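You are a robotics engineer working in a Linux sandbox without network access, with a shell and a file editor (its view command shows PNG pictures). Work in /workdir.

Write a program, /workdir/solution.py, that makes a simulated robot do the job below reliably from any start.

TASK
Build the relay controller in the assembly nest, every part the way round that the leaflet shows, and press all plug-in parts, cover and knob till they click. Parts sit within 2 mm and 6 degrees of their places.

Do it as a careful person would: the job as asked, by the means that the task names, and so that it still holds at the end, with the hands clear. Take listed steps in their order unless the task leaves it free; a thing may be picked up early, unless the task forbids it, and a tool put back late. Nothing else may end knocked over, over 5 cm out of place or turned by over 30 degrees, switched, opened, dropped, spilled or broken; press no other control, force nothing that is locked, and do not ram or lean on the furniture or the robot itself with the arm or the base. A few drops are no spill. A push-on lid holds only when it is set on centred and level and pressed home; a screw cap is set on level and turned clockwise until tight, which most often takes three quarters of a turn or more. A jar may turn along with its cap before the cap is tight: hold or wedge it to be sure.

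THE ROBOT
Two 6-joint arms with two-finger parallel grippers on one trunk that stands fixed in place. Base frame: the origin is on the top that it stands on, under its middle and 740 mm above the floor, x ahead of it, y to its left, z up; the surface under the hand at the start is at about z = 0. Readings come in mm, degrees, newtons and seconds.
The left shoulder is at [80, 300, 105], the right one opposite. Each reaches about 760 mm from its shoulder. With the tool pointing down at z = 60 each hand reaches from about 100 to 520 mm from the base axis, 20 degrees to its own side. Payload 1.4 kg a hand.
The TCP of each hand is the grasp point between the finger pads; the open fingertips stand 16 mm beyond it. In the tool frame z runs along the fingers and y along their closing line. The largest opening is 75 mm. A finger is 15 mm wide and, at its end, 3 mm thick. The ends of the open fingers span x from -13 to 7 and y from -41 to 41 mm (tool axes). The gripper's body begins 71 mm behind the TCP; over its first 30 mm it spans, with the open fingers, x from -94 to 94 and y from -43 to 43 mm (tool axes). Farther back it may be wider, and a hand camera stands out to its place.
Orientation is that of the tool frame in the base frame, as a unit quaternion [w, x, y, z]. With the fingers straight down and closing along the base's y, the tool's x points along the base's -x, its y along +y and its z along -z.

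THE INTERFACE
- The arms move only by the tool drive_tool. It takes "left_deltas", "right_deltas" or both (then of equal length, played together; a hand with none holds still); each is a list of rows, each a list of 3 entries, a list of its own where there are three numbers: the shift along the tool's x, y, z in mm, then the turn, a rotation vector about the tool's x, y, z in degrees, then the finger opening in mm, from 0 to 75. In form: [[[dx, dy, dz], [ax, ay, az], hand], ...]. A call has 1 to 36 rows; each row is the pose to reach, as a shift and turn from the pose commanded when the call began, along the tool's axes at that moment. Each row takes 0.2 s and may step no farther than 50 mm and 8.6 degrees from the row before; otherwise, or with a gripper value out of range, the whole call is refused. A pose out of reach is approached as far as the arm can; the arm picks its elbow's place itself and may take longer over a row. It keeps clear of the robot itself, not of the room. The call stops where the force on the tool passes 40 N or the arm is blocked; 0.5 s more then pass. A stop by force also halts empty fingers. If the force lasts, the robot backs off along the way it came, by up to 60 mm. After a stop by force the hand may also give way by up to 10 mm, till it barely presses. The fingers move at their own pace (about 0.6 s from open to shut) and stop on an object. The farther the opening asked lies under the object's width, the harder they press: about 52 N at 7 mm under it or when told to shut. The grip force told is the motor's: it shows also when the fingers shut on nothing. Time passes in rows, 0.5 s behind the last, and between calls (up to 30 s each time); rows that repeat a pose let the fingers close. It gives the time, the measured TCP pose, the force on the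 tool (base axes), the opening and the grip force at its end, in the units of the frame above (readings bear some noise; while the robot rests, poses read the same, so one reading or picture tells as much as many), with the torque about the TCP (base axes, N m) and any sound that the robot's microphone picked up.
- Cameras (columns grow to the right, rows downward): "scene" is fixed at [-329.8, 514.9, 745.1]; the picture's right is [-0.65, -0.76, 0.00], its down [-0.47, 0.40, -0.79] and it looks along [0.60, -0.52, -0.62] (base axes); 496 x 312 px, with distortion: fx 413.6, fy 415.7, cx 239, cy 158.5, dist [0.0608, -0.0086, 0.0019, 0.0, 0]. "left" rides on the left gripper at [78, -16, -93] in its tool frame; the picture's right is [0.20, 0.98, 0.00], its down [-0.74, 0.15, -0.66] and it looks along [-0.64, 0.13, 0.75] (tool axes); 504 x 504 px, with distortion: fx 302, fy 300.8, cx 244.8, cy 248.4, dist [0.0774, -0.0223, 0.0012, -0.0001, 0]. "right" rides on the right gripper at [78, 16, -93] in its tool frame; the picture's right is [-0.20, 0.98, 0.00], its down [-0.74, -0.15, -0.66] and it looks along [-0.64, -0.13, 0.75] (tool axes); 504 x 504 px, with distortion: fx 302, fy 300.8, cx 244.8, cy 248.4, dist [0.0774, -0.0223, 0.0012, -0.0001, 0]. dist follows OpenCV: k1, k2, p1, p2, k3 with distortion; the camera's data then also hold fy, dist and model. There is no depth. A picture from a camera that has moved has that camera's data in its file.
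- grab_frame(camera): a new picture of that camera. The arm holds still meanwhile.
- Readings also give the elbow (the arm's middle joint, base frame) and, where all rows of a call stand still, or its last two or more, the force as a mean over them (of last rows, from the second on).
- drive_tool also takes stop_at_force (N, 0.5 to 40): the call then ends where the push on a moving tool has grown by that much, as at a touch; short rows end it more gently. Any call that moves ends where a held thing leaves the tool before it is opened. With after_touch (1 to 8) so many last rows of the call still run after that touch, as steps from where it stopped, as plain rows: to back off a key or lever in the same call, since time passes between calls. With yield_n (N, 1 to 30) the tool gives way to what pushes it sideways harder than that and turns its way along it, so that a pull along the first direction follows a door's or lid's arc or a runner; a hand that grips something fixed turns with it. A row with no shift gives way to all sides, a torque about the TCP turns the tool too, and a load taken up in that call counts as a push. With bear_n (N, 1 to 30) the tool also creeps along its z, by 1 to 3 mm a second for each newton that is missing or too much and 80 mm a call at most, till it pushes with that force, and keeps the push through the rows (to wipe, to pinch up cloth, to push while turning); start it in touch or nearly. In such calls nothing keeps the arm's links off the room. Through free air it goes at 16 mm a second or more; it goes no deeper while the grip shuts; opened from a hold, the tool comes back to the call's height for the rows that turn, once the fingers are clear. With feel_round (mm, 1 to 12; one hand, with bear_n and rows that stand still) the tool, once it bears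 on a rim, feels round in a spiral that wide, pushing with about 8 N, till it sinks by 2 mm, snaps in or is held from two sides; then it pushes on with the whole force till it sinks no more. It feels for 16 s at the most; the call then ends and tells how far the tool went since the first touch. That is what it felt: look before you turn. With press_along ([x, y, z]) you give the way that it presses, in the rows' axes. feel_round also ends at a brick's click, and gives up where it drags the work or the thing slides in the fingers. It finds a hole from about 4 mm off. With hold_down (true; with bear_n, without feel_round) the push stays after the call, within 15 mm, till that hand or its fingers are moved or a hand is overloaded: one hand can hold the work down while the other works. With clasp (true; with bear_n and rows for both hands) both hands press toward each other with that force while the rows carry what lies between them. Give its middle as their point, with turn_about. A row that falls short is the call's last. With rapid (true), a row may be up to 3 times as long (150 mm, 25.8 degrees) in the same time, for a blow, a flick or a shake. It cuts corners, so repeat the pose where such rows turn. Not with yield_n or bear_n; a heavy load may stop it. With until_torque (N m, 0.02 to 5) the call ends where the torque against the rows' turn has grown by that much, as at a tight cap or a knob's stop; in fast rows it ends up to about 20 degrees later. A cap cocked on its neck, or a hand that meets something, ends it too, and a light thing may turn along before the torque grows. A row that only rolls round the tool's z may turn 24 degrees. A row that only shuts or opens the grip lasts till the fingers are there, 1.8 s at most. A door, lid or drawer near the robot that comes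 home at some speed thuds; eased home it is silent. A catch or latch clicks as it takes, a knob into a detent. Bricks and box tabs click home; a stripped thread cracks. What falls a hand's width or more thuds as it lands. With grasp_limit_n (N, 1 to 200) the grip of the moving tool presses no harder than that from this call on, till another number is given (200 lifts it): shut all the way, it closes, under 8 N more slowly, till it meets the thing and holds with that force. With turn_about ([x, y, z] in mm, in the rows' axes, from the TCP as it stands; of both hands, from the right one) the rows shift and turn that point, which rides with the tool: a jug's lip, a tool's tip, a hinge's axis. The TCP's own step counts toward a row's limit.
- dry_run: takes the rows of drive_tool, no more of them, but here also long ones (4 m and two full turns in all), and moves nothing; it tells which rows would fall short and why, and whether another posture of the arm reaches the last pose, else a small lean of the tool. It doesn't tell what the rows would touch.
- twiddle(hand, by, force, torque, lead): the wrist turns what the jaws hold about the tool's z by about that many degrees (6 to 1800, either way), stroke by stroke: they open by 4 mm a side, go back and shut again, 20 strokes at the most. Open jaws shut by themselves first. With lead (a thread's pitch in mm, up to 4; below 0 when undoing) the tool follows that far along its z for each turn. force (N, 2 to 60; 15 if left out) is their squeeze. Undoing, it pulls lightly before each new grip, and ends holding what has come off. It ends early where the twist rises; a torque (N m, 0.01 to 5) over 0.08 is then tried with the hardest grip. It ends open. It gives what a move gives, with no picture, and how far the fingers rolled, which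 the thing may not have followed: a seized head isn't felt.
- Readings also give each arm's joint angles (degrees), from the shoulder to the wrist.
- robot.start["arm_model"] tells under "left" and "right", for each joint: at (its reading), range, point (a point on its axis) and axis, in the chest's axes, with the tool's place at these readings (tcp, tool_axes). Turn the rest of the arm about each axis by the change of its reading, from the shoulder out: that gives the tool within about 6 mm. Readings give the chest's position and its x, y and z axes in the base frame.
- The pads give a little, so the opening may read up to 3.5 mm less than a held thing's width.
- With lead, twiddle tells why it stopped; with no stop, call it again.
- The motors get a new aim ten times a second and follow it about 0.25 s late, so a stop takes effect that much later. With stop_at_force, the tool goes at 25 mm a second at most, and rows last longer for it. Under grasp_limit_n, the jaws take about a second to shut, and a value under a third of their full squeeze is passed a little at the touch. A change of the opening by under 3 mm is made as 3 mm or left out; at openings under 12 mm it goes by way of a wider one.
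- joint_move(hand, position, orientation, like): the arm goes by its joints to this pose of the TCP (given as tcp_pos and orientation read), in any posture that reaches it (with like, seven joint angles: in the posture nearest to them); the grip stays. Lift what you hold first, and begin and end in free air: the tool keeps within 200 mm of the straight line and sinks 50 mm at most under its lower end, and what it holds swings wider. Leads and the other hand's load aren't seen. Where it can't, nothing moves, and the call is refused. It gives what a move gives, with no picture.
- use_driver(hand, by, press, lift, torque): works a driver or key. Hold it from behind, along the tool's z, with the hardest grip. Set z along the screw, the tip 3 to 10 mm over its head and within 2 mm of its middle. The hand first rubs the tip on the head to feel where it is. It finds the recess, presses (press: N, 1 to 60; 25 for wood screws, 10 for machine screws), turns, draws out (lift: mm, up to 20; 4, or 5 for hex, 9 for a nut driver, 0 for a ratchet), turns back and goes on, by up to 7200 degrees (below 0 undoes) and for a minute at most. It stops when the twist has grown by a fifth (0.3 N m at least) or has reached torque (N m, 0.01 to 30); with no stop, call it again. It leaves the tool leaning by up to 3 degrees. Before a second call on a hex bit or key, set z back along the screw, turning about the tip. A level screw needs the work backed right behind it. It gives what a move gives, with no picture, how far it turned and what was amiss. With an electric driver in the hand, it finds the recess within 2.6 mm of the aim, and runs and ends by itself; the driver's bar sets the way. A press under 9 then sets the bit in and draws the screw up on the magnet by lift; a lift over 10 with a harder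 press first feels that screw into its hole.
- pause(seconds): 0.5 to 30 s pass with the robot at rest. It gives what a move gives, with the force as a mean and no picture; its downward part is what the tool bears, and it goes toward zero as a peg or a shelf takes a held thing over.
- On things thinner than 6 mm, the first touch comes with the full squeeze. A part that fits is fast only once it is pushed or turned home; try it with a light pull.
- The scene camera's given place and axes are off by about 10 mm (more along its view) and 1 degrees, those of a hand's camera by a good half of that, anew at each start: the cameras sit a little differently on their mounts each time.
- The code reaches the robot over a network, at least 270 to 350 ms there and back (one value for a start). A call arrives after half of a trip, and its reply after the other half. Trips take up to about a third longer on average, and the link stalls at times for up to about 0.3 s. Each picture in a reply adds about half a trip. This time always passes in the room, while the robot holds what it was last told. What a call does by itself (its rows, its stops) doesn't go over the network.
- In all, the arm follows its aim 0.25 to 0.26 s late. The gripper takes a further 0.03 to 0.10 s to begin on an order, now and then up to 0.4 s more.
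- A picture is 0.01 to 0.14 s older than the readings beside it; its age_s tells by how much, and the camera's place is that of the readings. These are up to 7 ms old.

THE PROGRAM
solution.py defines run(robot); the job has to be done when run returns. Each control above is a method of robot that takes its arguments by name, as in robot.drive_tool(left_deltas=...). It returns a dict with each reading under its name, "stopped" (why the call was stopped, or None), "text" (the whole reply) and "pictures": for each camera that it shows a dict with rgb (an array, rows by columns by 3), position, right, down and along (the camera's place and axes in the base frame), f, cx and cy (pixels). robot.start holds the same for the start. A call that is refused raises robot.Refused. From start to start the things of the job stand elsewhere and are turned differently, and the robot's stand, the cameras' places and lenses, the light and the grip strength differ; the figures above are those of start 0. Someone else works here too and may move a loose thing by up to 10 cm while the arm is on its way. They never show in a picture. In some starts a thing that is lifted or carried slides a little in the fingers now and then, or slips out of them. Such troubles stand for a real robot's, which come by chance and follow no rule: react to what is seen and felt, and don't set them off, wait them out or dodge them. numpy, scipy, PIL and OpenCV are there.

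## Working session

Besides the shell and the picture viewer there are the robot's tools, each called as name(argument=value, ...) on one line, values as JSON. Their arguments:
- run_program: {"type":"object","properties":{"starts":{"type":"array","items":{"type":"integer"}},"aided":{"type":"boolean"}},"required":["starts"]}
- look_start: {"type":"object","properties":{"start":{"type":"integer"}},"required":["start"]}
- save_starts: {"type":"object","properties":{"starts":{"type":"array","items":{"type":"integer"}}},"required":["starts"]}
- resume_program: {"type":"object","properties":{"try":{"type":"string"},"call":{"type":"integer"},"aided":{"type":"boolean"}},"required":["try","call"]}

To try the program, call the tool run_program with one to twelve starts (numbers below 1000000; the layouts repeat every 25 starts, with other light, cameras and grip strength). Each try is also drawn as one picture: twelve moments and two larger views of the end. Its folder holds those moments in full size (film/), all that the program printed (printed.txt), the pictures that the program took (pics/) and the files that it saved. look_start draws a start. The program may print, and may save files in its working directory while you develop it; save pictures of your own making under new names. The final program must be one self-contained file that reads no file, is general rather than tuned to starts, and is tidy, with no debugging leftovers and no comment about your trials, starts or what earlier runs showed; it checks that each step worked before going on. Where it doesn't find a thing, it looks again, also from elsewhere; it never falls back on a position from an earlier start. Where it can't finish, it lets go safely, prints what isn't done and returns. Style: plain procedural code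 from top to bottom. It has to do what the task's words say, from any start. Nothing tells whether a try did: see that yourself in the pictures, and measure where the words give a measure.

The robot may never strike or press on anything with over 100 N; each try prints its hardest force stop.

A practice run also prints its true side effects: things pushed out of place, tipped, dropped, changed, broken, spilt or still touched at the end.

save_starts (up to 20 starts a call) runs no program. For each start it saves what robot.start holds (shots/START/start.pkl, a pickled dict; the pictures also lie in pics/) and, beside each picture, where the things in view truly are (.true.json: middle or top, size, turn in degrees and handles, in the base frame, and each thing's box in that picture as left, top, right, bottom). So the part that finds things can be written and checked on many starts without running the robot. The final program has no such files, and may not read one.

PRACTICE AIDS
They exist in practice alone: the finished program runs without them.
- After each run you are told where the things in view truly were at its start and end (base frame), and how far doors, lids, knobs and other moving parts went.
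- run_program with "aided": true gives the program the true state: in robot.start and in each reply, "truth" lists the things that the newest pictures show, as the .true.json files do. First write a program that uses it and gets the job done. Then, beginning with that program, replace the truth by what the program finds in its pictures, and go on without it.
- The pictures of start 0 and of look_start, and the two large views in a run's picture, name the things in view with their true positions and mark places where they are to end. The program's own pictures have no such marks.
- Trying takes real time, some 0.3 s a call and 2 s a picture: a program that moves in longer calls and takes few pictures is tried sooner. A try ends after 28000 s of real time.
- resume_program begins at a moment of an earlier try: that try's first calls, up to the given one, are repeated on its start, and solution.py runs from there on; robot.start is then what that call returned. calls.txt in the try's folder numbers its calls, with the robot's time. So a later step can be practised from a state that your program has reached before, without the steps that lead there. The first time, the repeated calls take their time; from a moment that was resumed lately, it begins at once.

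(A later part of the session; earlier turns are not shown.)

```bash
cd /workdir; cat src/40_vision.py
```

```text
# ---------------------------------------------------------------- seeing
# A picture is the robot's dict with a few more entries. A scene is a list of (shape, pose).

def project(picture, points):
    """Pixels of points given in the camera's frame."""
    depth = np.maximum(points[..., 2], 1)
    x, y = points[..., 0] / depth, points[..., 1] / depth
    k1, k2, p1, p2 = picture["dist"][:4]
    r = np.minimum(x * x + y * y, 2.0)
    gain = 1 + k1 * r + k2 * r * r
    return np.stack([picture["f"] * (x * gain + 2 * p1 * x * y + p2 * (r + 2 * x * x)) + picture["cx"],
                     picture["fy"] * (y * gain + p1 * (r + 2 * y * y) + 2 * p2 * x * y) + picture["cy"]], -1)


def rays(picture, pixels):
    """Directions in the camera's frame, with z = 1, of some pixels."""
    lens = np.array([[picture["f"], 0, picture["cx"]], [0, picture["fy"], picture["cy"]], [0, 0, 1]])
    flat = cv2.undistortPoints(np.array(pixels, float).reshape(-1, 1, 2), lens, np.array(picture["dist"], float))[:, 0]
    return np.column_stack([flat, np.ones(len(flat))])


def camera_pose(picture):
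    return tool_pose(picture["hand"], picture["joints"]) @ camera_seat(picture["hand"])


def cast(scene, directions):
    """Depth, paint, face normal and scene index of what rays meet; the scene is in the camera's frame."""
    count = len(directions)
    nearness, paint = np.full(count, 1e-6, np.float32), np.zeros(count, int)
    normal, owner = np.zeros((count, 3)), np.full(count, -1)
    columns = directions.T.astype(np.float32)
    for index, (shape, T) in enumerate(scene):
        planes = shape["planes"] @ inverse(T)
        scaled = (planes[..., :3] / -planes[..., 3:]).astype(np.float32)
        front, solids = planes[..., 3] > 0, np.arange(len(planes))[:, None]
        sides = []
        for side, filler in ((front, 9), (~front & planes[..., :3].any(2), -9)):
            order = np.argsort(~side, 1, "stable")[:, :max(1, side.sum(1).max())]
            rows = np.where(side[solids, order, None], scaled[solids, order], np.float32([0, 0, filler]))
            sides.append((order, (rows.reshape(-1, 3) @ columns).reshape(*order.shape, count)))
        enter = sides[0][1].min(1)
        enter[(enter < sides[1][1].max(1)) | (enter > 1)] = 0
        hit = np.flatnonzero(enter.max(0) > nearness)
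        solid = enter[:, hit].argmax(0)
        nearness[hit], owner[hit], paint[hit] = enter[solid, hit], index, shape["paint"][solid]
        normal[hit] = planes[solid, sides[0][0][solid, sides[0][1][solid, :, hit].argmin(1)], :3]
    return 1 / nearness, paint, normal, owner


def overlapping(picture, scene, pixels):
    """Those members of a scene in the camera's frame that may show among some pixels."""
    low, high = pixels.min(0) - 6, pixels.max(0) + 6
    kept = []
    for shape, T in scene:
        corners = moved(T, shape["corners"])
        outline = project(picture, corners)
        if corners[:, 2].max() > 0 and (corners[:, 2].min() < 10 or (outline.max(0) > low).all() and (outline.min(0) < high).all()):
            kept.append((shape, T))
    return kept


def edge_samples(picture, shape, T, others):
    """Points on those edges of a shape that should show, with the change of colour across each."""
    dots = shape["dots"]
    points, tangents = moved(T, dots[:, :3]), dots[:, 3:6] @ T[:3, :3].T
    pixels = project(picture, points)
    along = project(picture, points + 0.1 * tangents) - pixels
    scale = np.linalg.norm(along, axis=1) * 10
    run = np.cumsum(scale * np.linalg.norm(np.diff(dots[:, :3], axis=0, prepend=0), axis=1).clip(0, 3))
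    spaced = np.diff(run // max(2.5, run[-1] / 2500), prepend=-1) > 0
    inside = (points[:, 2] > 20) & (pixels > 4).all(1) & (pixels < np.array(picture["rgb"].shape[1::-1]) - 5).all(1)
    index = np.flatnonzero(inside & spaced & (dots[:, 6] * scale > 0.9))
    index = index[~picture["covered"][pixels[index, 1].astype(int), pixels[index, 0].astype(int)]]
    if len(index) < 6:
        return None
    scene = [(shape, T)] + overlapping(picture, others, pixels[index])
    index = index[cast(scene, points[index] / points[index, 2:])[0] > points[index, 2] - 0.25]
    if len(index) < 6:
        return None
    across = unit(along[index])[:, ::-1] * (-1, 1)
    sight, aside = points[index] / points[index, 2:], np.column_stack([across, np.zeros(len(index))]) / picture["f"]
    (depth_a, paint_a, normal_a, owner_a), (depth_b, paint_b, normal_b, owner_b) = (cast(scene, sight + s * aside) for s in (-0.4, 0.4))
    coloured = paint_a != paint_b
    folded = ((normal_a * normal_b).sum(1) < 0.85) | (np.abs(depth_a - depth_b) > 2.5)
    width = np.where(coloured, 1.4, 3.0)[:, None]
    alone = (cast(scene, sight - width * aside)[1] == paint_a) & (cast(scene, sight + width * aside)[1] == paint_b)
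    keep = (coloured | folded) & alone & ((owner_a == 0) | (owner_b == 0))
    if keep.sum() < 6:
        return None
    return dict(points=dots[index[keep], :3], pixels=pixels[index[keep]], across=across[keep], coloured=coloured[keep],
                change=unit(PALETTE[paint_b] - PALETTE[paint_a])[keep])


def find_edges(picture, samples, reach):
    """Adds to each sample the offsets and strengths of the best edges within reach pixels across it."""
    offsets = np.arange(-reach - 1, reach + 1.01, 0.5)
    line = samples["pixels"][:, None] + samples["across"][:, None] * offsets[:, None]
    along = samples["across"][:, None, ::-1] * (1, -1)
    profile = sum(cv2.remap(picture["colour"], (line + k * along).astype(np.float32), None, cv2.INTER_CUBIC,
                            borderMode=cv2.BORDER_REPLICATE) for k in (-1, 0, 1)) / 3
    slope = (profile[:, 3:] + profile[:, 2:-1] - profile[:, 1:-2] - profile[:, :-3]) / 2
    offsets = (offsets[3:] + offsets[:-3]) / 2
    score = np.where(samples["coloured"][:, None], (slope * samples["change"][:, None]).sum(2), np.linalg.norm(slope, axis=2))
    middle = score[:, 1:-1]
    peaks = np.where((middle > score[:, :-2]) & (middle >= score[:, 2:]) & (middle > 2), middle, 0)
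    best, row = np.argsort(-peaks, 1)[:, :4], np.arange(len(peaks))[:, None]
    a, b, c = score[row, best], score[row, best + 1], score[row, best + 2]
    samples["offsets"] = offsets[best + 1] + 0.5 * np.clip(0.5 * (a - c) / np.minimum(a - 2 * b + c, -1e-6), -0.5, 0.5)
    strength = peaks[row, best]
    samples["strength"] = strength / (strength.max(1, keepdims=True) + 1e-6) * strength / (strength + 8)


def match_edges(samples, expected, width):
    """For each sample, the offset of the edge that it most likely belongs to, and how sure that is."""
    weights = samples["strength"] * np.exp(-0.5 * ((samples["offsets"] - expected[:, None]) / width) ** 2)
    total = weights.sum(1)
    return (weights * samples["offsets"]).sum(1) / (total + 1e-12), total / (total + 0.1)


def edge_equations(samples, slopes, step, width):
    target, weight = match_edges(samples, slopes @ step, width)
    weight = weight * np.where(samples["coloured"], 1, 0.5) / (4 * max(width, 0.6) ** 2)
    return slopes.T @ (slopes * weight[:, None]), slopes.T @ (weight * target)


def fit(views, shape, T, spread, widths=(4, 2, 1.2, 0.8), frame=None):
    """Draws a shape onto the edges in some views, each a (picture, camera pose, scene of other things).

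    spread tells how far T may be off, in mm and degrees along the axes of frame; each of several views may be
    off a little by itself. Gives the pose, the share of the edges that were found, and what each view tells.
    """
    frame = pose(None, moved(T, shape["middle"])) if frame is None else frame
    local = inverse(frame) @ T
    stiffness, play = np.diag(1 / variances(spread)), np.diag(variances([1, 1, 1, 0.3, 0.3, 0.3])) * (len(views) > 1)
    state, offsets = np.zeros(6), np.zeros((len(views), 6))
    for width in widths:
        terms = []
        for k, (picture, camera, others) in enumerate(views):
            back = inverse(camera)
            carrier = back @ frame @ twist(state) @ twist(offsets[k])
            samples = edge_samples(picture, shape, carrier @ local, [(s, back @ P) for s, P in others])
            if samples is not None:
                find_edges(picture, samples, int(2.5 * width + 1))
                points = moved(local, samples["points"])
                seen = moved(carrier, points)
                pull = np.column_stack([samples["across"], -(samples["across"] * seen[:, :2]).sum(1) / seen[:, 2]])
                pull = pull * picture["f"] / seen[:, 2:] @ carrier[:3, :3]
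                terms.append(dict(picture=picture, view=k, seen=carrier, samples=samples, step=np.zeros(6), before=offsets[k].copy(),
                                  slopes=np.hstack([pull, np.cross(points, pull)])))
        if not terms:
            return T, 0.0, []
        for narrow in np.linspace(width, 0.55 * width, 5):
            for term in terms:
                term["matrix"], term["vector"] = edge_equations(term["samples"], term["slopes"], term["step"], narrow)
                soften = np.linalg.inv(np.eye(6) + term["matrix"] @ play)
                term["firm"], term["pull"] = soften @ term["matrix"], soften @ (term["vector"] + term["matrix"] @ term["before"])
            step = np.linalg.solve(stiffness + sum(t["firm"] for t in terms), sum(t["pull"] for t in terms) - stiffness @ state)
            for term in terms:
                offsets[term["view"]] = play @ (term["pull"] - term["firm"] @ step)
                term["step"] = step + offsets[term["view"]] - term["before"]
        state = untwist(twist(state) @ twist(step))
    sightings = []
    for term in terms:
        found = match_edges(term["samples"], term["slopes"] @ term["step"], 0.6)[1][term["samples"]["coloured"]]
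        sightings.append(dict({key: term[key] for key in ("view", "seen", "matrix", "vector")}, local=local, found=found.sum(),
                              sought=len(found) + 3, hand=term["picture"]["hand"], joints=term["picture"]["joints"]))
    return frame @ twist(state) @ local, sum(s["found"] for s in sightings) / sum(s["sought"] for s in sightings), sightings


# Ranges of hue (degrees), saturation and brightness of each paint, once the colours are balanced on the mat.
TINTS = {"mat": (152, 190, 0.115, 0.4, 65, 235), "pale": (-99, 399, -1, 0.13, 95, 999), "dark": (-99, 399, -1, 2, -99, 92),
         "yellow": (39, 62, 0.3, 2, 70, 999), "orange": (11, 38, 0.35, 2, 50, 999), "red": (-14, 10, 0.4, 2, 50, 999),
         "teal": (175, 192, 0.41, 2, 55, 999), "green": (115, 155, 0.37, 2, 40, 999), "pcb": (154, 174, 0.38, 2, 40, 220),
         "blue": (196, 226, 0.36, 2, 52, 999), "pink": (-45, -6, 0.1, 0.4, 110, 999), "grey": (190, 270, -1, 0.4, -99, 160)}


def tint_table():
    """For 64 levels of red, green and blue: the odds, from 0 to 255, of each paint."""
    levels = np.arange(64, dtype=np.float32) * 5 + 2.5
    hue, saturation, value = cv2.cvtColor(np.array(np.meshgrid(levels, levels, levels, indexing="ij")).reshape(3, 1, -1).T.copy(),
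                                          cv2.COLOR_RGB2HSV)[:, 0].T
    odds = np.ones((len(hue), len(PAINTS)))
    for paint, ranges in TINTS.items():
        for k, (level, soft) in enumerate([((hue + 60) % 360 - 60, 6), (saturation, 0.07), (value, 40)]):
            odds[:, PAINTS.index(paint)] *= np.clip(np.minimum(level - ranges[2 * k], ranges[2 * k + 1] - level) / soft + 0.5, 0, 1)
    odds[:, PAINTS.index("dark")] *= 1 - 0.7 * odds[:, 3:9].max(1)
    odds[:, PAINTS.index("grey")] = odds[:, [PAINTS.index("grey"), PAINTS.index("dark")]].max(1)
    odds[:, PAINTS.index("hole")] = odds[:, PAINTS.index("dark")]
    odds[:, PAINTS.index("steel")] = odds[:, PAINTS.index("digits")] = np.maximum(1 - odds[:, 3:11].max(1) - 0.7 * odds[:, 0], 0)
    return (odds * 255).astype(np.uint8)


TINT_TABLE = tint_table()


def outline_mask(picture, placed, grow=0):
    """The pixels covered by some (bulk, pose in the world)."""
    mask = np.zeros(picture["rgb"].shape[:2], np.uint8)
    back = inverse(camera_pose(picture))
    for bulk, T in placed:
        x, y, z = (back @ T @ bulk["middle"])[:3]
        for cloud in bulk["clouds"] if max(abs(x), abs(y)) - z < 1.5 * bulk["radius"] else []:
            points = moved(back @ T, cloud)
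            if points[:, 2].min() < 40:
                points = np.vstack([(points[::3, None] + (points - points[::3, None]) * part).reshape(-1, 3) for part in (0.25, 0.5, 0.75, 1)])
            points = points[(points[:, 2] > 15) & (np.abs(points[:, :2]).max(1) < 3 * points[:, 2])]
            if len(points):
                cv2.fillConvexPoly(mask, cv2.convexHull(project(picture, points).round().astype(np.int32)), 1)
    return cv2.dilate(mask, np.ones((2 * grow + 1, 2 * grow + 1), np.uint8)) > 0


def cover_robot(picture):
    """Marks where the robot shows in a picture: all of it as hidden, and all but its fingers as covered."""
    fingers, rest = [], [(FIXTURES, np.eye(4))]
    for hand, (q, gap) in picture["hands"].items():
        frames = true_chain(hand, q)
        gripper = gripper_bulks(hand, frames[-1], gap)
        fingers += gripper[:4]
        rest += gripper[4:5] + link_bulks(frames)[:4] if hand == picture["hand"] else gripper[4:] + link_bulks(frames)
    picture["covered"] = outline_mask(picture, rest, 2)
    picture["robot"] = picture["hidden"] = picture["covered"] | outline_mask(picture, fingers, 3)


def develop(picture, hand):
    """Adds the joint angles at a picture, its colours balanced on the mat, and the odds of each paint."""
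    flange = pose(nearest_rotation(np.column_stack([picture[key] for key in ("right", "down", "along")])), picture["position"])
    colour = picture["rgb"].astype(np.float32)
    red, green, blue = colour[::4, ::4].reshape(-1, 3).T
    mat = (red > 0.62 * green) & (red < 0.86 * green) & (blue > 0.87 * green) & (blue < 1.06 * green) & (green > 80)
    if mat.mean() > 0.04:
        NOW["balance"][hand] = PALETTE[0] / np.median([red[mat], green[mat], blue[mat]], 1)
    colour *= NOW["balance"][hand].astype(np.float32)
    levels = np.minimum(cv2.GaussianBlur(colour, (3, 3), 0.6) // 5, 63).astype(int)
    joints = dict(NOW["joints"], **{hand: unchain(hand, flange @ inverse(MOUNT[hand]), slack=1)})
    picture = dict(picture, hand=hand, joints=joints[hand], hands={h: (joints[h], NOW["gap"][h]) for h in SIDE},
                   colour=colour, odds=TINT_TABLE[levels @ (4096, 64, 1)])
    picture["ground"] = picture["odds"][..., 0]
    cover_robot(picture)
    return picture


def snap(hand):
    return develop(NOW["robot"].grab_frame(camera=hand)["pictures"][hand], hand)


def add_patches(shape, count=60):
    """Points on a shape's faces with their paints, and points that lie just outside its outline."""
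    chance = np.random.default_rng(0)
    found = []
    for direction in unit(np.array(box(1, 1.1, 1.2) + [(0.1, 0, 1), (1, 0.1, 0), (-1, 0.1, 0)])):
        eye = pose(Rotation.align_vectors([-direction], [(0, 0, 1)])[0].as_matrix(), shape["middle"] + 20 * shape["radius"] * direction)
        aims = moved(inverse(eye), chance.uniform(shape["corners"][0], shape["corners"][-1], (300, 3)))
        depth, paint, normal, owner = cast([(shape, inverse(eye))], aims / aims[:, 2:])
        rows = np.column_stack([moved(eye, aims / aims[:, 2:] * depth[:, None]), normal @ eye[:3, :3].T, paint])
        found.append(rows[(owner == 0) & (rows[:, 5] > -0.5)])
    found = np.vstack(found)
    found = found[(found[:, 6] != PAINTS.index("steel")) | (shape is SHAPES["display"])]
    weight = np.bincount(found[:, 6].astype(int))[found[:, 6].astype(int)] ** -0.5
    shape["patches"] = found[chance.choice(len(found), count, replace=False, p=weight / weight.sum())]
    gap, halo = 1.5 + 0.04 * shape["radius"], []
    for axis, a, b in itertools.product(range(3), (-1, 1), (-1, 1)):
        first, second = np.eye(3)[(axis + 1) % 3] * a, np.eye(3)[(axis + 2) % 3] * b
        number = int(1.5 + 7 * shape["half"][axis] / shape["radius"])
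        for along in (np.arange(number) + 0.5) / number * 2 - 1:
            halo.append([*(shape["middle"] + (first + second) * (shape["half"] + gap) + np.eye(3)[axis] * along * shape["half"]), *first, *second])
    shape["halo"] = np.array(halo)


def likeness(pictures, shape, poses):
    """From -1 to 1: how well the colours in some pictures agree with a shape at each of several poses."""
    patches, halo = shape["patches"], shape["halo"]
    points = np.vstack([patches[:, :3], halo[:, :3]]).T.astype(np.float32)
    paints, inner = patches[:, 6].astype(int), len(patches)
    main = np.bincount(paints).argmax()
    total, trust = np.zeros(len(poses)), np.zeros(len(poses))
    for picture in pictures:
        local = (inverse(camera_pose(picture)) @ poses).astype(np.float32)
        middle = local[:, :3, :3] @ shape["middle"] + local[:, :3, 3]
        near = np.flatnonzero((np.abs(middle[:, :2]).max(1) < 0.85 * middle[:, 2] + shape["radius"]) & (middle[:, 2] > 20))
        R = local[near, :3, :3]
        seen = (R @ points).transpose(0, 2, 1) + local[near, None, :3, 3]
        pixels = (project(picture, seen) + 0.5).astype(np.int32)
        column, row = pixels[..., 0].clip(0, 503), pixels[..., 1].clip(0, 503)
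        shown = (column == pixels[..., 0]) & (row == pixels[..., 1]) & (seen[..., 2] > 15) & ~picture["hidden"][row, column]
        eye = unit(-(middle[near, None] @ R)[:, 0])
        facing = np.clip(eye @ patches[:, 3:6].T * 2.5 - 0.25, 0, 1)
        edge = (eye @ halo[:, 3:6].T) * (eye @ halo[:, 6:].T) < 0
        odds = picture["odds"]
        inside = odds[row[:, :inner], column[:, :inner], paints] / 127.5 - 1
        outside = (picture["ground"][row[:, inner:], column[:, inner:]] - odds[row[:, inner:], column[:, inner:], main].astype(float)) / 255
        score, share = 0, 1
        for value, weight, known, part in [(inside, facing, shown[:, :inner], 0.6), (outside, edge, shown[:, inner:], 0.4)]:
            score = score + part * (value * weight * known).sum(1) / ((weight * known).sum(1) + 1e-6)
            share = share * (weight * known).sum(1) / (weight.sum(1) + 1e-6)
        total[near] += score * share * (2 + score) ** 2
        trust[near] += share * (2 + score) ** 2
    return total / np.maximum(trust + 0.6, 5.0)


def support(spots, kind):
    """The height of what a thing would lie on at some spots: the nest, the tray or the mat."""
    heights = np.zeros(len(spots))
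    for thing in [NOW["things"][name] for name in ("nest", "tray") if name in NOW["things"] and name != kind]:
        inside = (SHAPES[thing["kind"]]["half"] - np.abs(moved(inverse(thing["pose"]), spots[:, :3])))[:, :2].min(1)
        heights += np.clip(0.5 + inside / 20, 0, 1) * 2 * SHAPES[thing["kind"]]["half"][2]
    return heights


def hunt(pictures, kind, near=None, slack=(4, 4), tries=3000, keep=30):
    """Likely poses of a thing that is at rest, the best first, with their likeness.

    near is a (place, radius) to search in; slack lets the height and the tilt differ, in mm and degrees.
    """
    shape, chance = SHAPES[kind], NOW["chance"]
    paint = PAINTS.index(TELLTALE[kind])
    rests = np.array(RESTS[kind])[np.where(chance.random(tries) < 0.6, chance.integers(2, size=tries), chance.integers(6, size=tries)) % len(RESTS[kind])]
    marks = shape["patches"][shape["patches"][:, 6] == paint][:, :3]
    marks = (rests[:, :3, :3] @ marks[chance.integers(len(marks), size=tries), :, None])[..., 0] + rests[:, :3, 3]
    sights = [np.zeros((0, 7))]
    for picture in pictures:
        _, blobs, stats, _ = cv2.connectedComponentsWithStats(((picture["odds"][..., paint] > 140) & ~picture["hidden"]).astype(np.uint8))
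        rows, columns = np.nonzero(blobs)
        area = stats[blobs[rows, columns], cv2.CC_STAT_AREA]
        pick = chance.permutation(np.flatnonzero(area > 5))[:20000]
        if len(pick):
            camera = camera_pose(picture)
            directions = rays(picture, np.column_stack([columns[pick], rows[pick]])) @ camera[:3, :3].T
            sights.append(np.column_stack([np.tile(camera[:3, 3], (len(pick), 1)), directions, area[pick] ** -0.6 * len(area) / len(pick)]))
    sights = np.vstack(sights)
    ground = sights[:, :2] + sights[:, 3:5] * (marks[:, 2].mean() - sights[:, 2:3]) / np.minimum(sights[:, 5:6], -1e-3)
    centre, radius = near or ((350, 0), 900)
    sights = sights[np.linalg.norm(ground - centre[:2], axis=1) < radius + shape["radius"]]
    if not len(sights):
        return []
    sights = sights[chance.choice(len(sights), tries, p=sights[:, 6] / sights[:, 6].sum())]
    states = np.zeros((tries, 6))
    for _ in range(2):
        spots = sights[:, :3] + sights[:, 3:6] * (marks[:, 2:] + states[:, 2:3] - sights[:, 2:3]) / sights[:, 5:6]
        states[:, 2] = support(spots, kind)
    middles = rests[:, :3, :3] @ shape["middle"] + rests[:, :3, 3]
    states[:, 5] = chance.uniform(-np.pi, np.pi, tries)
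    states[:, :2] = (spots + Rotation.from_rotvec(states[:, 3:]).apply(middles - marks))[:, :2]

    def rate(states, rests):
        poses = np.tile(np.eye(4), (len(states), 1, 1))
        poses[:, :3, :3] = Rotation.from_euler("xyz", states[:, 3:]).as_matrix() @ rests[:, :3, :3]
        poses[:, :3, 3] = states[:, :3] - poses[:, :3, :3] @ shape["middle"]
        poses[:, 2, 3] += rests[:, 2, :3] @ shape["middle"] + rests[:, 2, 3]
        strain = ((states[:, 2] - support(states, kind)) / slack[0]) ** 2 + (np.degrees(states[:, 3:5]) ** 2).sum(1) / slack[1] ** 2
        strain += 3 * (np.abs(rests[:, 2, 0]) < 0.5) * (kind in TOPPLERS)
        return poses, likeness(pictures, shape, poses) - 0.02 * strain - (np.linalg.norm(states[:, :2] - centre[:2], axis=1) > radius)

    best = np.argsort(-rate(states, rests)[1])[:keep]
    states, rests = states[best], rests[best]
    stride = 2.5 + 0.04 * shape["radius"]
    scale = np.array([stride, stride, slack[0] / 2, *np.radians([slack[1] / 2] * 2), 1.2 * stride / shape["radius"]])
    for size in (1.5, 1, 0.7, 0.5, 0.3):
        tried = states[:, None] + chance.normal(size=(len(states), 20, 6)) * scale * size * (np.arange(20) > 0)[:, None]
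        poses, scores = rate(tried.reshape(-1, 6), np.repeat(rests, 20, 0))
        best = scores.reshape(-1, 20).argmax(1) + 20 * np.arange(len(states))
        states, poses, scores = tried.reshape(-1, 6)[best], poses[best], scores[best]
    likely = []
    for k in np.argsort(-scores):
        if all(mm > 0.3 * shape["radius"] or degrees > 25 for mm, degrees in (apart(poses[k], T) for T, _ in likely)):
            likely.append((poses[k], scores[k]))
    return likely


TELLTALE = {"nest": "dark", "base": "grey", "board": "blue", "cover": "blue", "yellow relay": "yellow", "teal relay": "teal",
            "fuse": "red", "orange plug": "orange", "green plug": "green", "display": "pcb", "knob": "pale", "tray": "pink",
            "bin": "dark", "leaflet": "pale"}
TOPPLERS = ("yellow relay", "teal relay", "fuse", "orange plug", "green plug")
LYING = [pitched(-90), pitched(90)] + [hinge(0, np.radians(angle)) for angle in (0, 90, 180, 270)]
RESTS = {kind: [raised(T, -moved(T, shape["corners"])[:, 2].min()) for T in LYING] if kind in TOPPLERS else [np.eye(4)]
         for kind, shape in SHAPES.items()}
for each in SHAPES.values():
    add_patches(each)
SHAPES["leaflet"].update(
    patches=np.array([(x, -96.5 + 0.5075 * z, z, 0, -0.89, 0.45, PAINTS.index("pale")) for z in (3, 9, 20, 45) for x in np.linspace(-205, 205, 21)]),
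    halo=np.array([(x, y, 0, 0, 0, 1, 0, 0, -1) for x, y in [*itertools.product(np.linspace(-205, 205, 15), (-102, -115)),
                                                           *itertools.product((-230, -217, 217, 230), (-98, -92, -86, -80))]]))
```

```bash
cd /workdir; cat src/70_finding.py
```

```text
# ---------------------------------------------------------------- finding things
# A thing is a dict: its name, kind and pose, the pose in which it would rest at the origin, whether it lies
# flat on the mat, its grip (its pose in the tool frame) while it is held, and whether it is built in.

PARTS = ["base", "board", "yellow relay", "teal relay", "second yellow relay", "fuse", "display", "cover", "knob",
         "orange plug", "green plug"]
LARGE = ("nest", "tray", "board", "cover", "base")
SURVEY = np.radians([[0, -22, 110, 80, 90, 0], [-15, -25, 120, 75, 120, -110], [-35, -35, 110, 80, 75, 60],
                     [-10, -20, 95, 80, 80, 75], [-10, -10, 80, 80, 55, 110], [-5, -30, 115, 80, 45, 90]])


def kind_of(name):
    return name.replace("second ", "")


def middle_of(thing):
    return moved(thing["pose"], SHAPES[thing["kind"]]["middle"])


def record(name, T, sightings=(), flat=False):
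    """Notes a thing at a new place, with what some views told of it."""
    kind = kind_of(name)
    rest = max(RESTS[kind], key=lambda rest: rest[2, :3] @ T[2, :3])
    thing = NOW["things"][name] = dict(name=name, kind=kind, pose=T, rest=rest, flat=flat, built=False)
    NOW["sightings"] += [dict(s, thing=thing) for s in sightings if s["found"] > 0.55 * s["sought"] and s["found"] > 15]
    return thing


def views_of(name, pictures):
    scene = [(SHAPES[t["kind"]], t["pose"]) for t in NOW["things"].values() if t["name"] != name]
    return [(p, camera_pose(p), scene + [(finger_shape(gap), tool_pose(hand, q)) for hand, (q, gap) in p["hands"].items()])
            for p in pictures]


def showing(pictures, point, margin=10):
    """Those pictures in which a point may show."""
    kept = []
    for picture in pictures:
        seen = moved(inverse(camera_pose(picture)), point)
        column, row = project(picture, seen).astype(int)
        if seen[2] > 30 and margin <= min(column, row) and max(column, row) < 504 - margin and not picture["robot"][row, column]:
            kept.append(picture)
    return kept


def hide_others(name, pictures):
    """Hides the known things, so that they aren't taken for the named one."""
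    known = [(MARK if t["kind"] == "nest" and name not in LARGE else SHAPES[t["kind"]]["bulk"], t["pose"])
             for t in NOW["things"].values() if t["name"] != name and t["kind"] != "tray"]
    low = [(SHAPES[kind]["bulk"], NOW["things"][kind]["pose"]) for kind in ("nest", "tray") if kind in NOW["things"] and kind != name]
    for picture in pictures:
        picture["hidden"] = picture["robot"] | outline_mask(picture, known, 1)
        picture["ground"] = np.maximum(picture["odds"][..., 0], outline_mask(picture, low, 1) * np.uint8(200))


def variants(kind, T):
    """The poses in which a shape would have about the same outline as at T."""
    centre = pose(None, SHAPES[kind]["middle"])
    turns = [np.eye(4)] if kind in ("knob", "tray") else [np.eye(4), yawed(180)]
    if kind == "display":
        turns = [yawed(angle) for angle in (0, 90, 180, 270)]
    if kind in TOPPLERS:
        turns = [hinge(0, np.radians(angle)) @ turn for angle in range(0, 360, 180 if kind == "fuse" else 90)
                 for turn in turns[:1 if kind == "fuse" else 2]]
    return [T @ centre @ turn @ inverse(centre) for turn in turns]


def gain(views, shape, T):
    """Square mm of the pictures that a shape at T explains better than what lies behind it, and all that it covers."""
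    total, area, step = 0.0, 1e-6, shape["radius"] / 22
    grid = np.mgrid[-25:26, -25:26].reshape(2, -1).T
    grid = grid[np.linalg.norm(grid, axis=1) < 25] * step
    for picture, camera, others in views:
        back = inverse(camera)
        centre = moved(back @ T, shape["middle"])
        points = centre + grid @ Rotation.align_vectors([centre], [(0, 0, 1)])[0].as_matrix().T[:2]
        pixels = project(picture, points)
        column, row = pixels.round().astype(int).clip(0, 503).T
        shown = (pixels > 0).all(1) & (pixels < 503).all(1) & (points[:, 2] > 20) & ~picture["robot"][row, column]
        if shown.any():
            sights, odds = points[shown] / points[shown, 2:], picture["odds"][row[shown], column[shown]] / 255
            depth, paint, _, _ = cast([(shape, back @ T)], sights)
            behind, backdrop, _, _ = cast(overlapping(picture, [(s, back @ P) for s, P in others], pixels[shown]), sights)
            front = np.flatnonzero(depth < behind)
            total += (odds[front, paint[front]] - odds[front, backdrop[front]]).sum() * step ** 2
            area += len(front) * step ** 2
    return total, area


def identify(name, pictures, seeds, spread=(4, 4, 3, 10, 10, 10)):
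    """Fits every variant of some rough poses: (score, pose, quality, sightings) for each, the best first."""
    kind, views = kind_of(name), views_of(name, pictures)
    shape, results = SHAPES[kind], []
    for k, seed in enumerate(seeds):
        if any(mm < 4 and degrees < 15 for T in seeds[:k] for mm, degrees in (apart(T, V) for V in variants(kind, seed))):
            continue
        for start in variants(kind, seed):
            T, quality, sightings = fit(views, shape, start, spread, (5, 3, 1.8, 1.2, 0.8))
            edges = sum((s["found"] - 0.5 * s["sought"]) * s["seen"][2, 3] / 60 for s in sightings)
            results.append((gain(views, shape, T)[0] + edges, T, quality, sightings))
    return sorted(results, key=lambda result: -result[0])


def search(name, pictures, near=None):
    """The most likely pose of a thing in some pictures, or None."""
    hide_others(name, pictures)
    kind, rated = kind_of(name), [(0.5, None)]
    shape = SHAPES[kind]
    for T, score in hunt(pictures, kind, near, (4, 4) if kind in LARGE else (8, 16), 3000 if near is None else 1500, 24)[:10]:
        middle = moved(T, shape["middle"])
        if score > 0.15 and all(np.linalg.norm(middle[:2] - miss[:2]) > 30 for missed, miss in NOW["misses"] if missed == name):
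            better, area = gain(views_of(name, showing(pictures, middle)), shape, T)
            rated += [(score + better / area + 0.1, T)] * int(better > 0.05 * area)
    return max(rated, key=lambda r: r[0])[1]


def find_large(name, pictures):
    """Finds a large thing in single pictures, while the arms' errors are still unknown."""
    hide_others(name, pictures)
    found = []
    for picture in pictures:
        seeds = [T for T, score in hunt([picture], name, slack=(15, 3), tries=1500, keep=15)[:2] if score > 0.25]
        for seed in seeds:
            best = identify(name, [picture], [seed], (10, 10, 15, 3, 3, 4))[0]
            if best[2] > 0.75:
                found.append(best)
                break
    alike = [[r for r in found if apart(r[1], T)[0] < 70 and apart(r[1], T)[1] < 15] for _, T, _, _ in found]
    best = max(alike, key=lambda group: sum(r[3][0]["found"] for r in group), default=None)
    if best:
        record(name, best[0][1], [r[3][0] for r in best], flat=True)


def find_leaflet(pictures):
    """The leaflet stands somewhere behind the nest, and faces it."""
    hide_others("leaflet", pictures)
    T = NOW["things"]["nest"]["pose"] @ shift(y=300)
    for reach in (140, 25):
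        steps = np.linspace(-reach, reach, 15)
        poses = np.array([T @ shift(x, y) @ yawed(turn) for x in steps for y in steps for turn in steps[1::3] / 20])
        scores = likeness(pictures, SHAPES["leaflet"], poses)
        T = poses[scores.argmax()]
    record("leaflet", T)


def survey():
    """Looks all round from safe postures, learns the arms' errors and notes everything that shows."""
    for hand in SIDE:
        calibrate_seat(develop(NOW["robot"].start["pictures"][hand], hand))
        restate(hand)
    pictures = []
    for k, q in enumerate(SURVEY):
        send({hand: in_between(hand, [NOW["command"][hand], q]) for hand in SIDE}, 0 if k else 35)
        pictures += [snap(hand) for hand in SIDE]
    for picture in pictures[:2]:
        calibrate_seat(picture)
    study(pictures)


def study(pictures):
    for picture in pictures:
        cover_robot(picture)
    for name in LARGE:
        find_large(name, pictures)
    calibrate(8)
    for picture in pictures:
        cover_robot(picture)
    for name in [name for name in LARGE if name in NOW["things"]]:
        old = NOW["things"][name]
        _, T, _, _ = identify(name, pictures, [old["pose"]])[0]
        NOW["sightings"] = [s for s in NOW["sightings"] if s["thing"] is not old]
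        record(name, T, [s for view in views_of(name, pictures) for s in fit([view], SHAPES[name], T, (3, 3, 3, 1, 1, 1))[2]
                         if s["found"] > 0.7 * s["sought"]], flat=True)
    calibrate(5)
    find_leaflet(pictures)
    gather(["bin"] + PARTS, pictures)


def gather(names, pictures):
    """Notes those of the named things that are still missing where they most likely show."""
    for name in sorted(names, key=lambda name: name in ("display", "knob")):
        T = None if name in NOW["things"] else search(name, pictures)
        if T is not None:
            record(name, T)


def refresh(picture, skip=None):
    """Learns from the nest in a new picture, and follows the loose things that have been moved."""
    nest = NOW["things"]["nest"]
    for sighting in fit(views_of("nest", [picture]), SHAPES["nest"], nest["pose"], (4, 4, 4, 1, 1, 1))[2]:
        if sighting["found"] > max(60, 0.7 * sighting["sought"]):
            NOW["sightings"].append(dict(sighting, thing=nest))
    for name, thing in list(NOW["things"].items()):
        loose = name in PARTS and name != skip and not thing["built"] and "grip" not in thing
        if loose and showing([picture], middle_of(thing), 30):
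            shape = SHAPES[thing["kind"]]
            better, area = gain(views_of(name, [picture]), shape, thing["pose"])
            T = search(name, [picture], (middle_of(thing), 120)) if better < 0.1 * area and area > 100 else None
            if T is not None and np.linalg.norm(moved(T, shape["middle"]) - middle_of(thing)) > 8:
                record(name, T)


def same_pose(kind, A, B):
    if kind == "knob":
        return np.linalg.norm(A[:3, 3] - B[:3, 3]) < 5
    return any(mm < 6 and degrees < 25 for mm, degrees in [apart(A, B), apart(A, B @ yawed(180))][:2 if kind == "fuse" else 1])


def examine(name):
    """Looks at a thing closely, from several sides, till its pose is beyond doubt; tells whether it was found."""
    kind, pictures, sides, blanks = kind_of(name), [], [], 0
    shape = SHAPES[kind]
    for _ in range(6):
        thing = NOW["things"][name]
        middle, top = middle_of(thing), thing["pose"][:3, 2] * (kind in TOPPLERS)

        def dislike(toward):
            likest = max([toward @ side for side in sides], default=0)
            return 400 * abs(toward[2] - (0.75 if sides else 0.9)) + 900 * max(0, likest - 0.65) - 200 * (toward @ top) * bool(sides)

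        picture = look_at(middle, max(1.9 * shape["radius"], 150 if pictures else 190 + 50 * blanks), dislike)
        sides.append(unit(camera_pose(picture)[:3, 3] - middle))
        refresh(picture, name)
        for group in [pictures + [picture], [picture]][:1 + bool(pictures)]:
            seed = search(name, group, (middle, 125))
            results = identify(name, group, [thing["pose"]] + [seed] * (seed is not None))
            if any(s["view"] == len(group) - 1 and s["found"] > 0.42 * s["sought"] for s in results[0][3]):
                break
        else:
            say("  ", name, "blank %.2f" % results[0][2])
            blanks += 1
            if blanks > 1 + len(pictures):
                return False
            continue
        pictures = group
        score, T, quality, sightings = results[0]
        lead = score - max([r[0] for r in results if not same_pose(kind, r[1], T)], default=-1e3)
        say("  ", name, len(pictures), picture["hand"], "q %.2f lead %.0f" % (quality, lead), T[:3, 3].round(1), T[2, :3].round(2))
        sure = quality > 0.5 and lead > 30 and len(pictures) > (name not in LARGE)
        thing = record(name, T, sightings if sure else [])
        if sure:
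            free = leeway([(shape["bulk"], T)], surroundings([thing], -50)) > 2
            error = resting_error(thing)
            thing["flat"] = bool(free and abs(error[2]) < 4 and np.abs(error[3:]).max() < 0.1)
            calibrate()
            return True
    return False


def look_around(name):
    """Searches the mat, spot by spot, for a thing that is missing."""
    nest = NOW["things"]["nest"]["pose"]
    spots = moved(nest, np.array([(x, y, 0.0) for y in (0, -170, 150) for x in (0, 220, -220, 440, -440)]))
    for spot in spots[(spots[:, 0] > 30) & (np.linalg.norm(spots, axis=1) < 900)]:
        try:
            gather([name], [look_at(spot + NOW["chance"].normal(0, 25, 3) * (1, 1, 0), 280)])
        except Trouble:
            continue
        if name in NOW["things"]:
            return


def locate(name):
    """The named thing, with its pose just seen."""
    for _ in range(4):
        if name not in NOW["things"]:
            look_around(name)
        if name in NOW["things"]:
            if examine(name):
                return NOW["things"][name]
            NOW["misses"].append((name, middle_of(NOW["things"].pop(name))))
    NOW["misses"].clear()
    raise Trouble(f"the {name} can't be found")
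```

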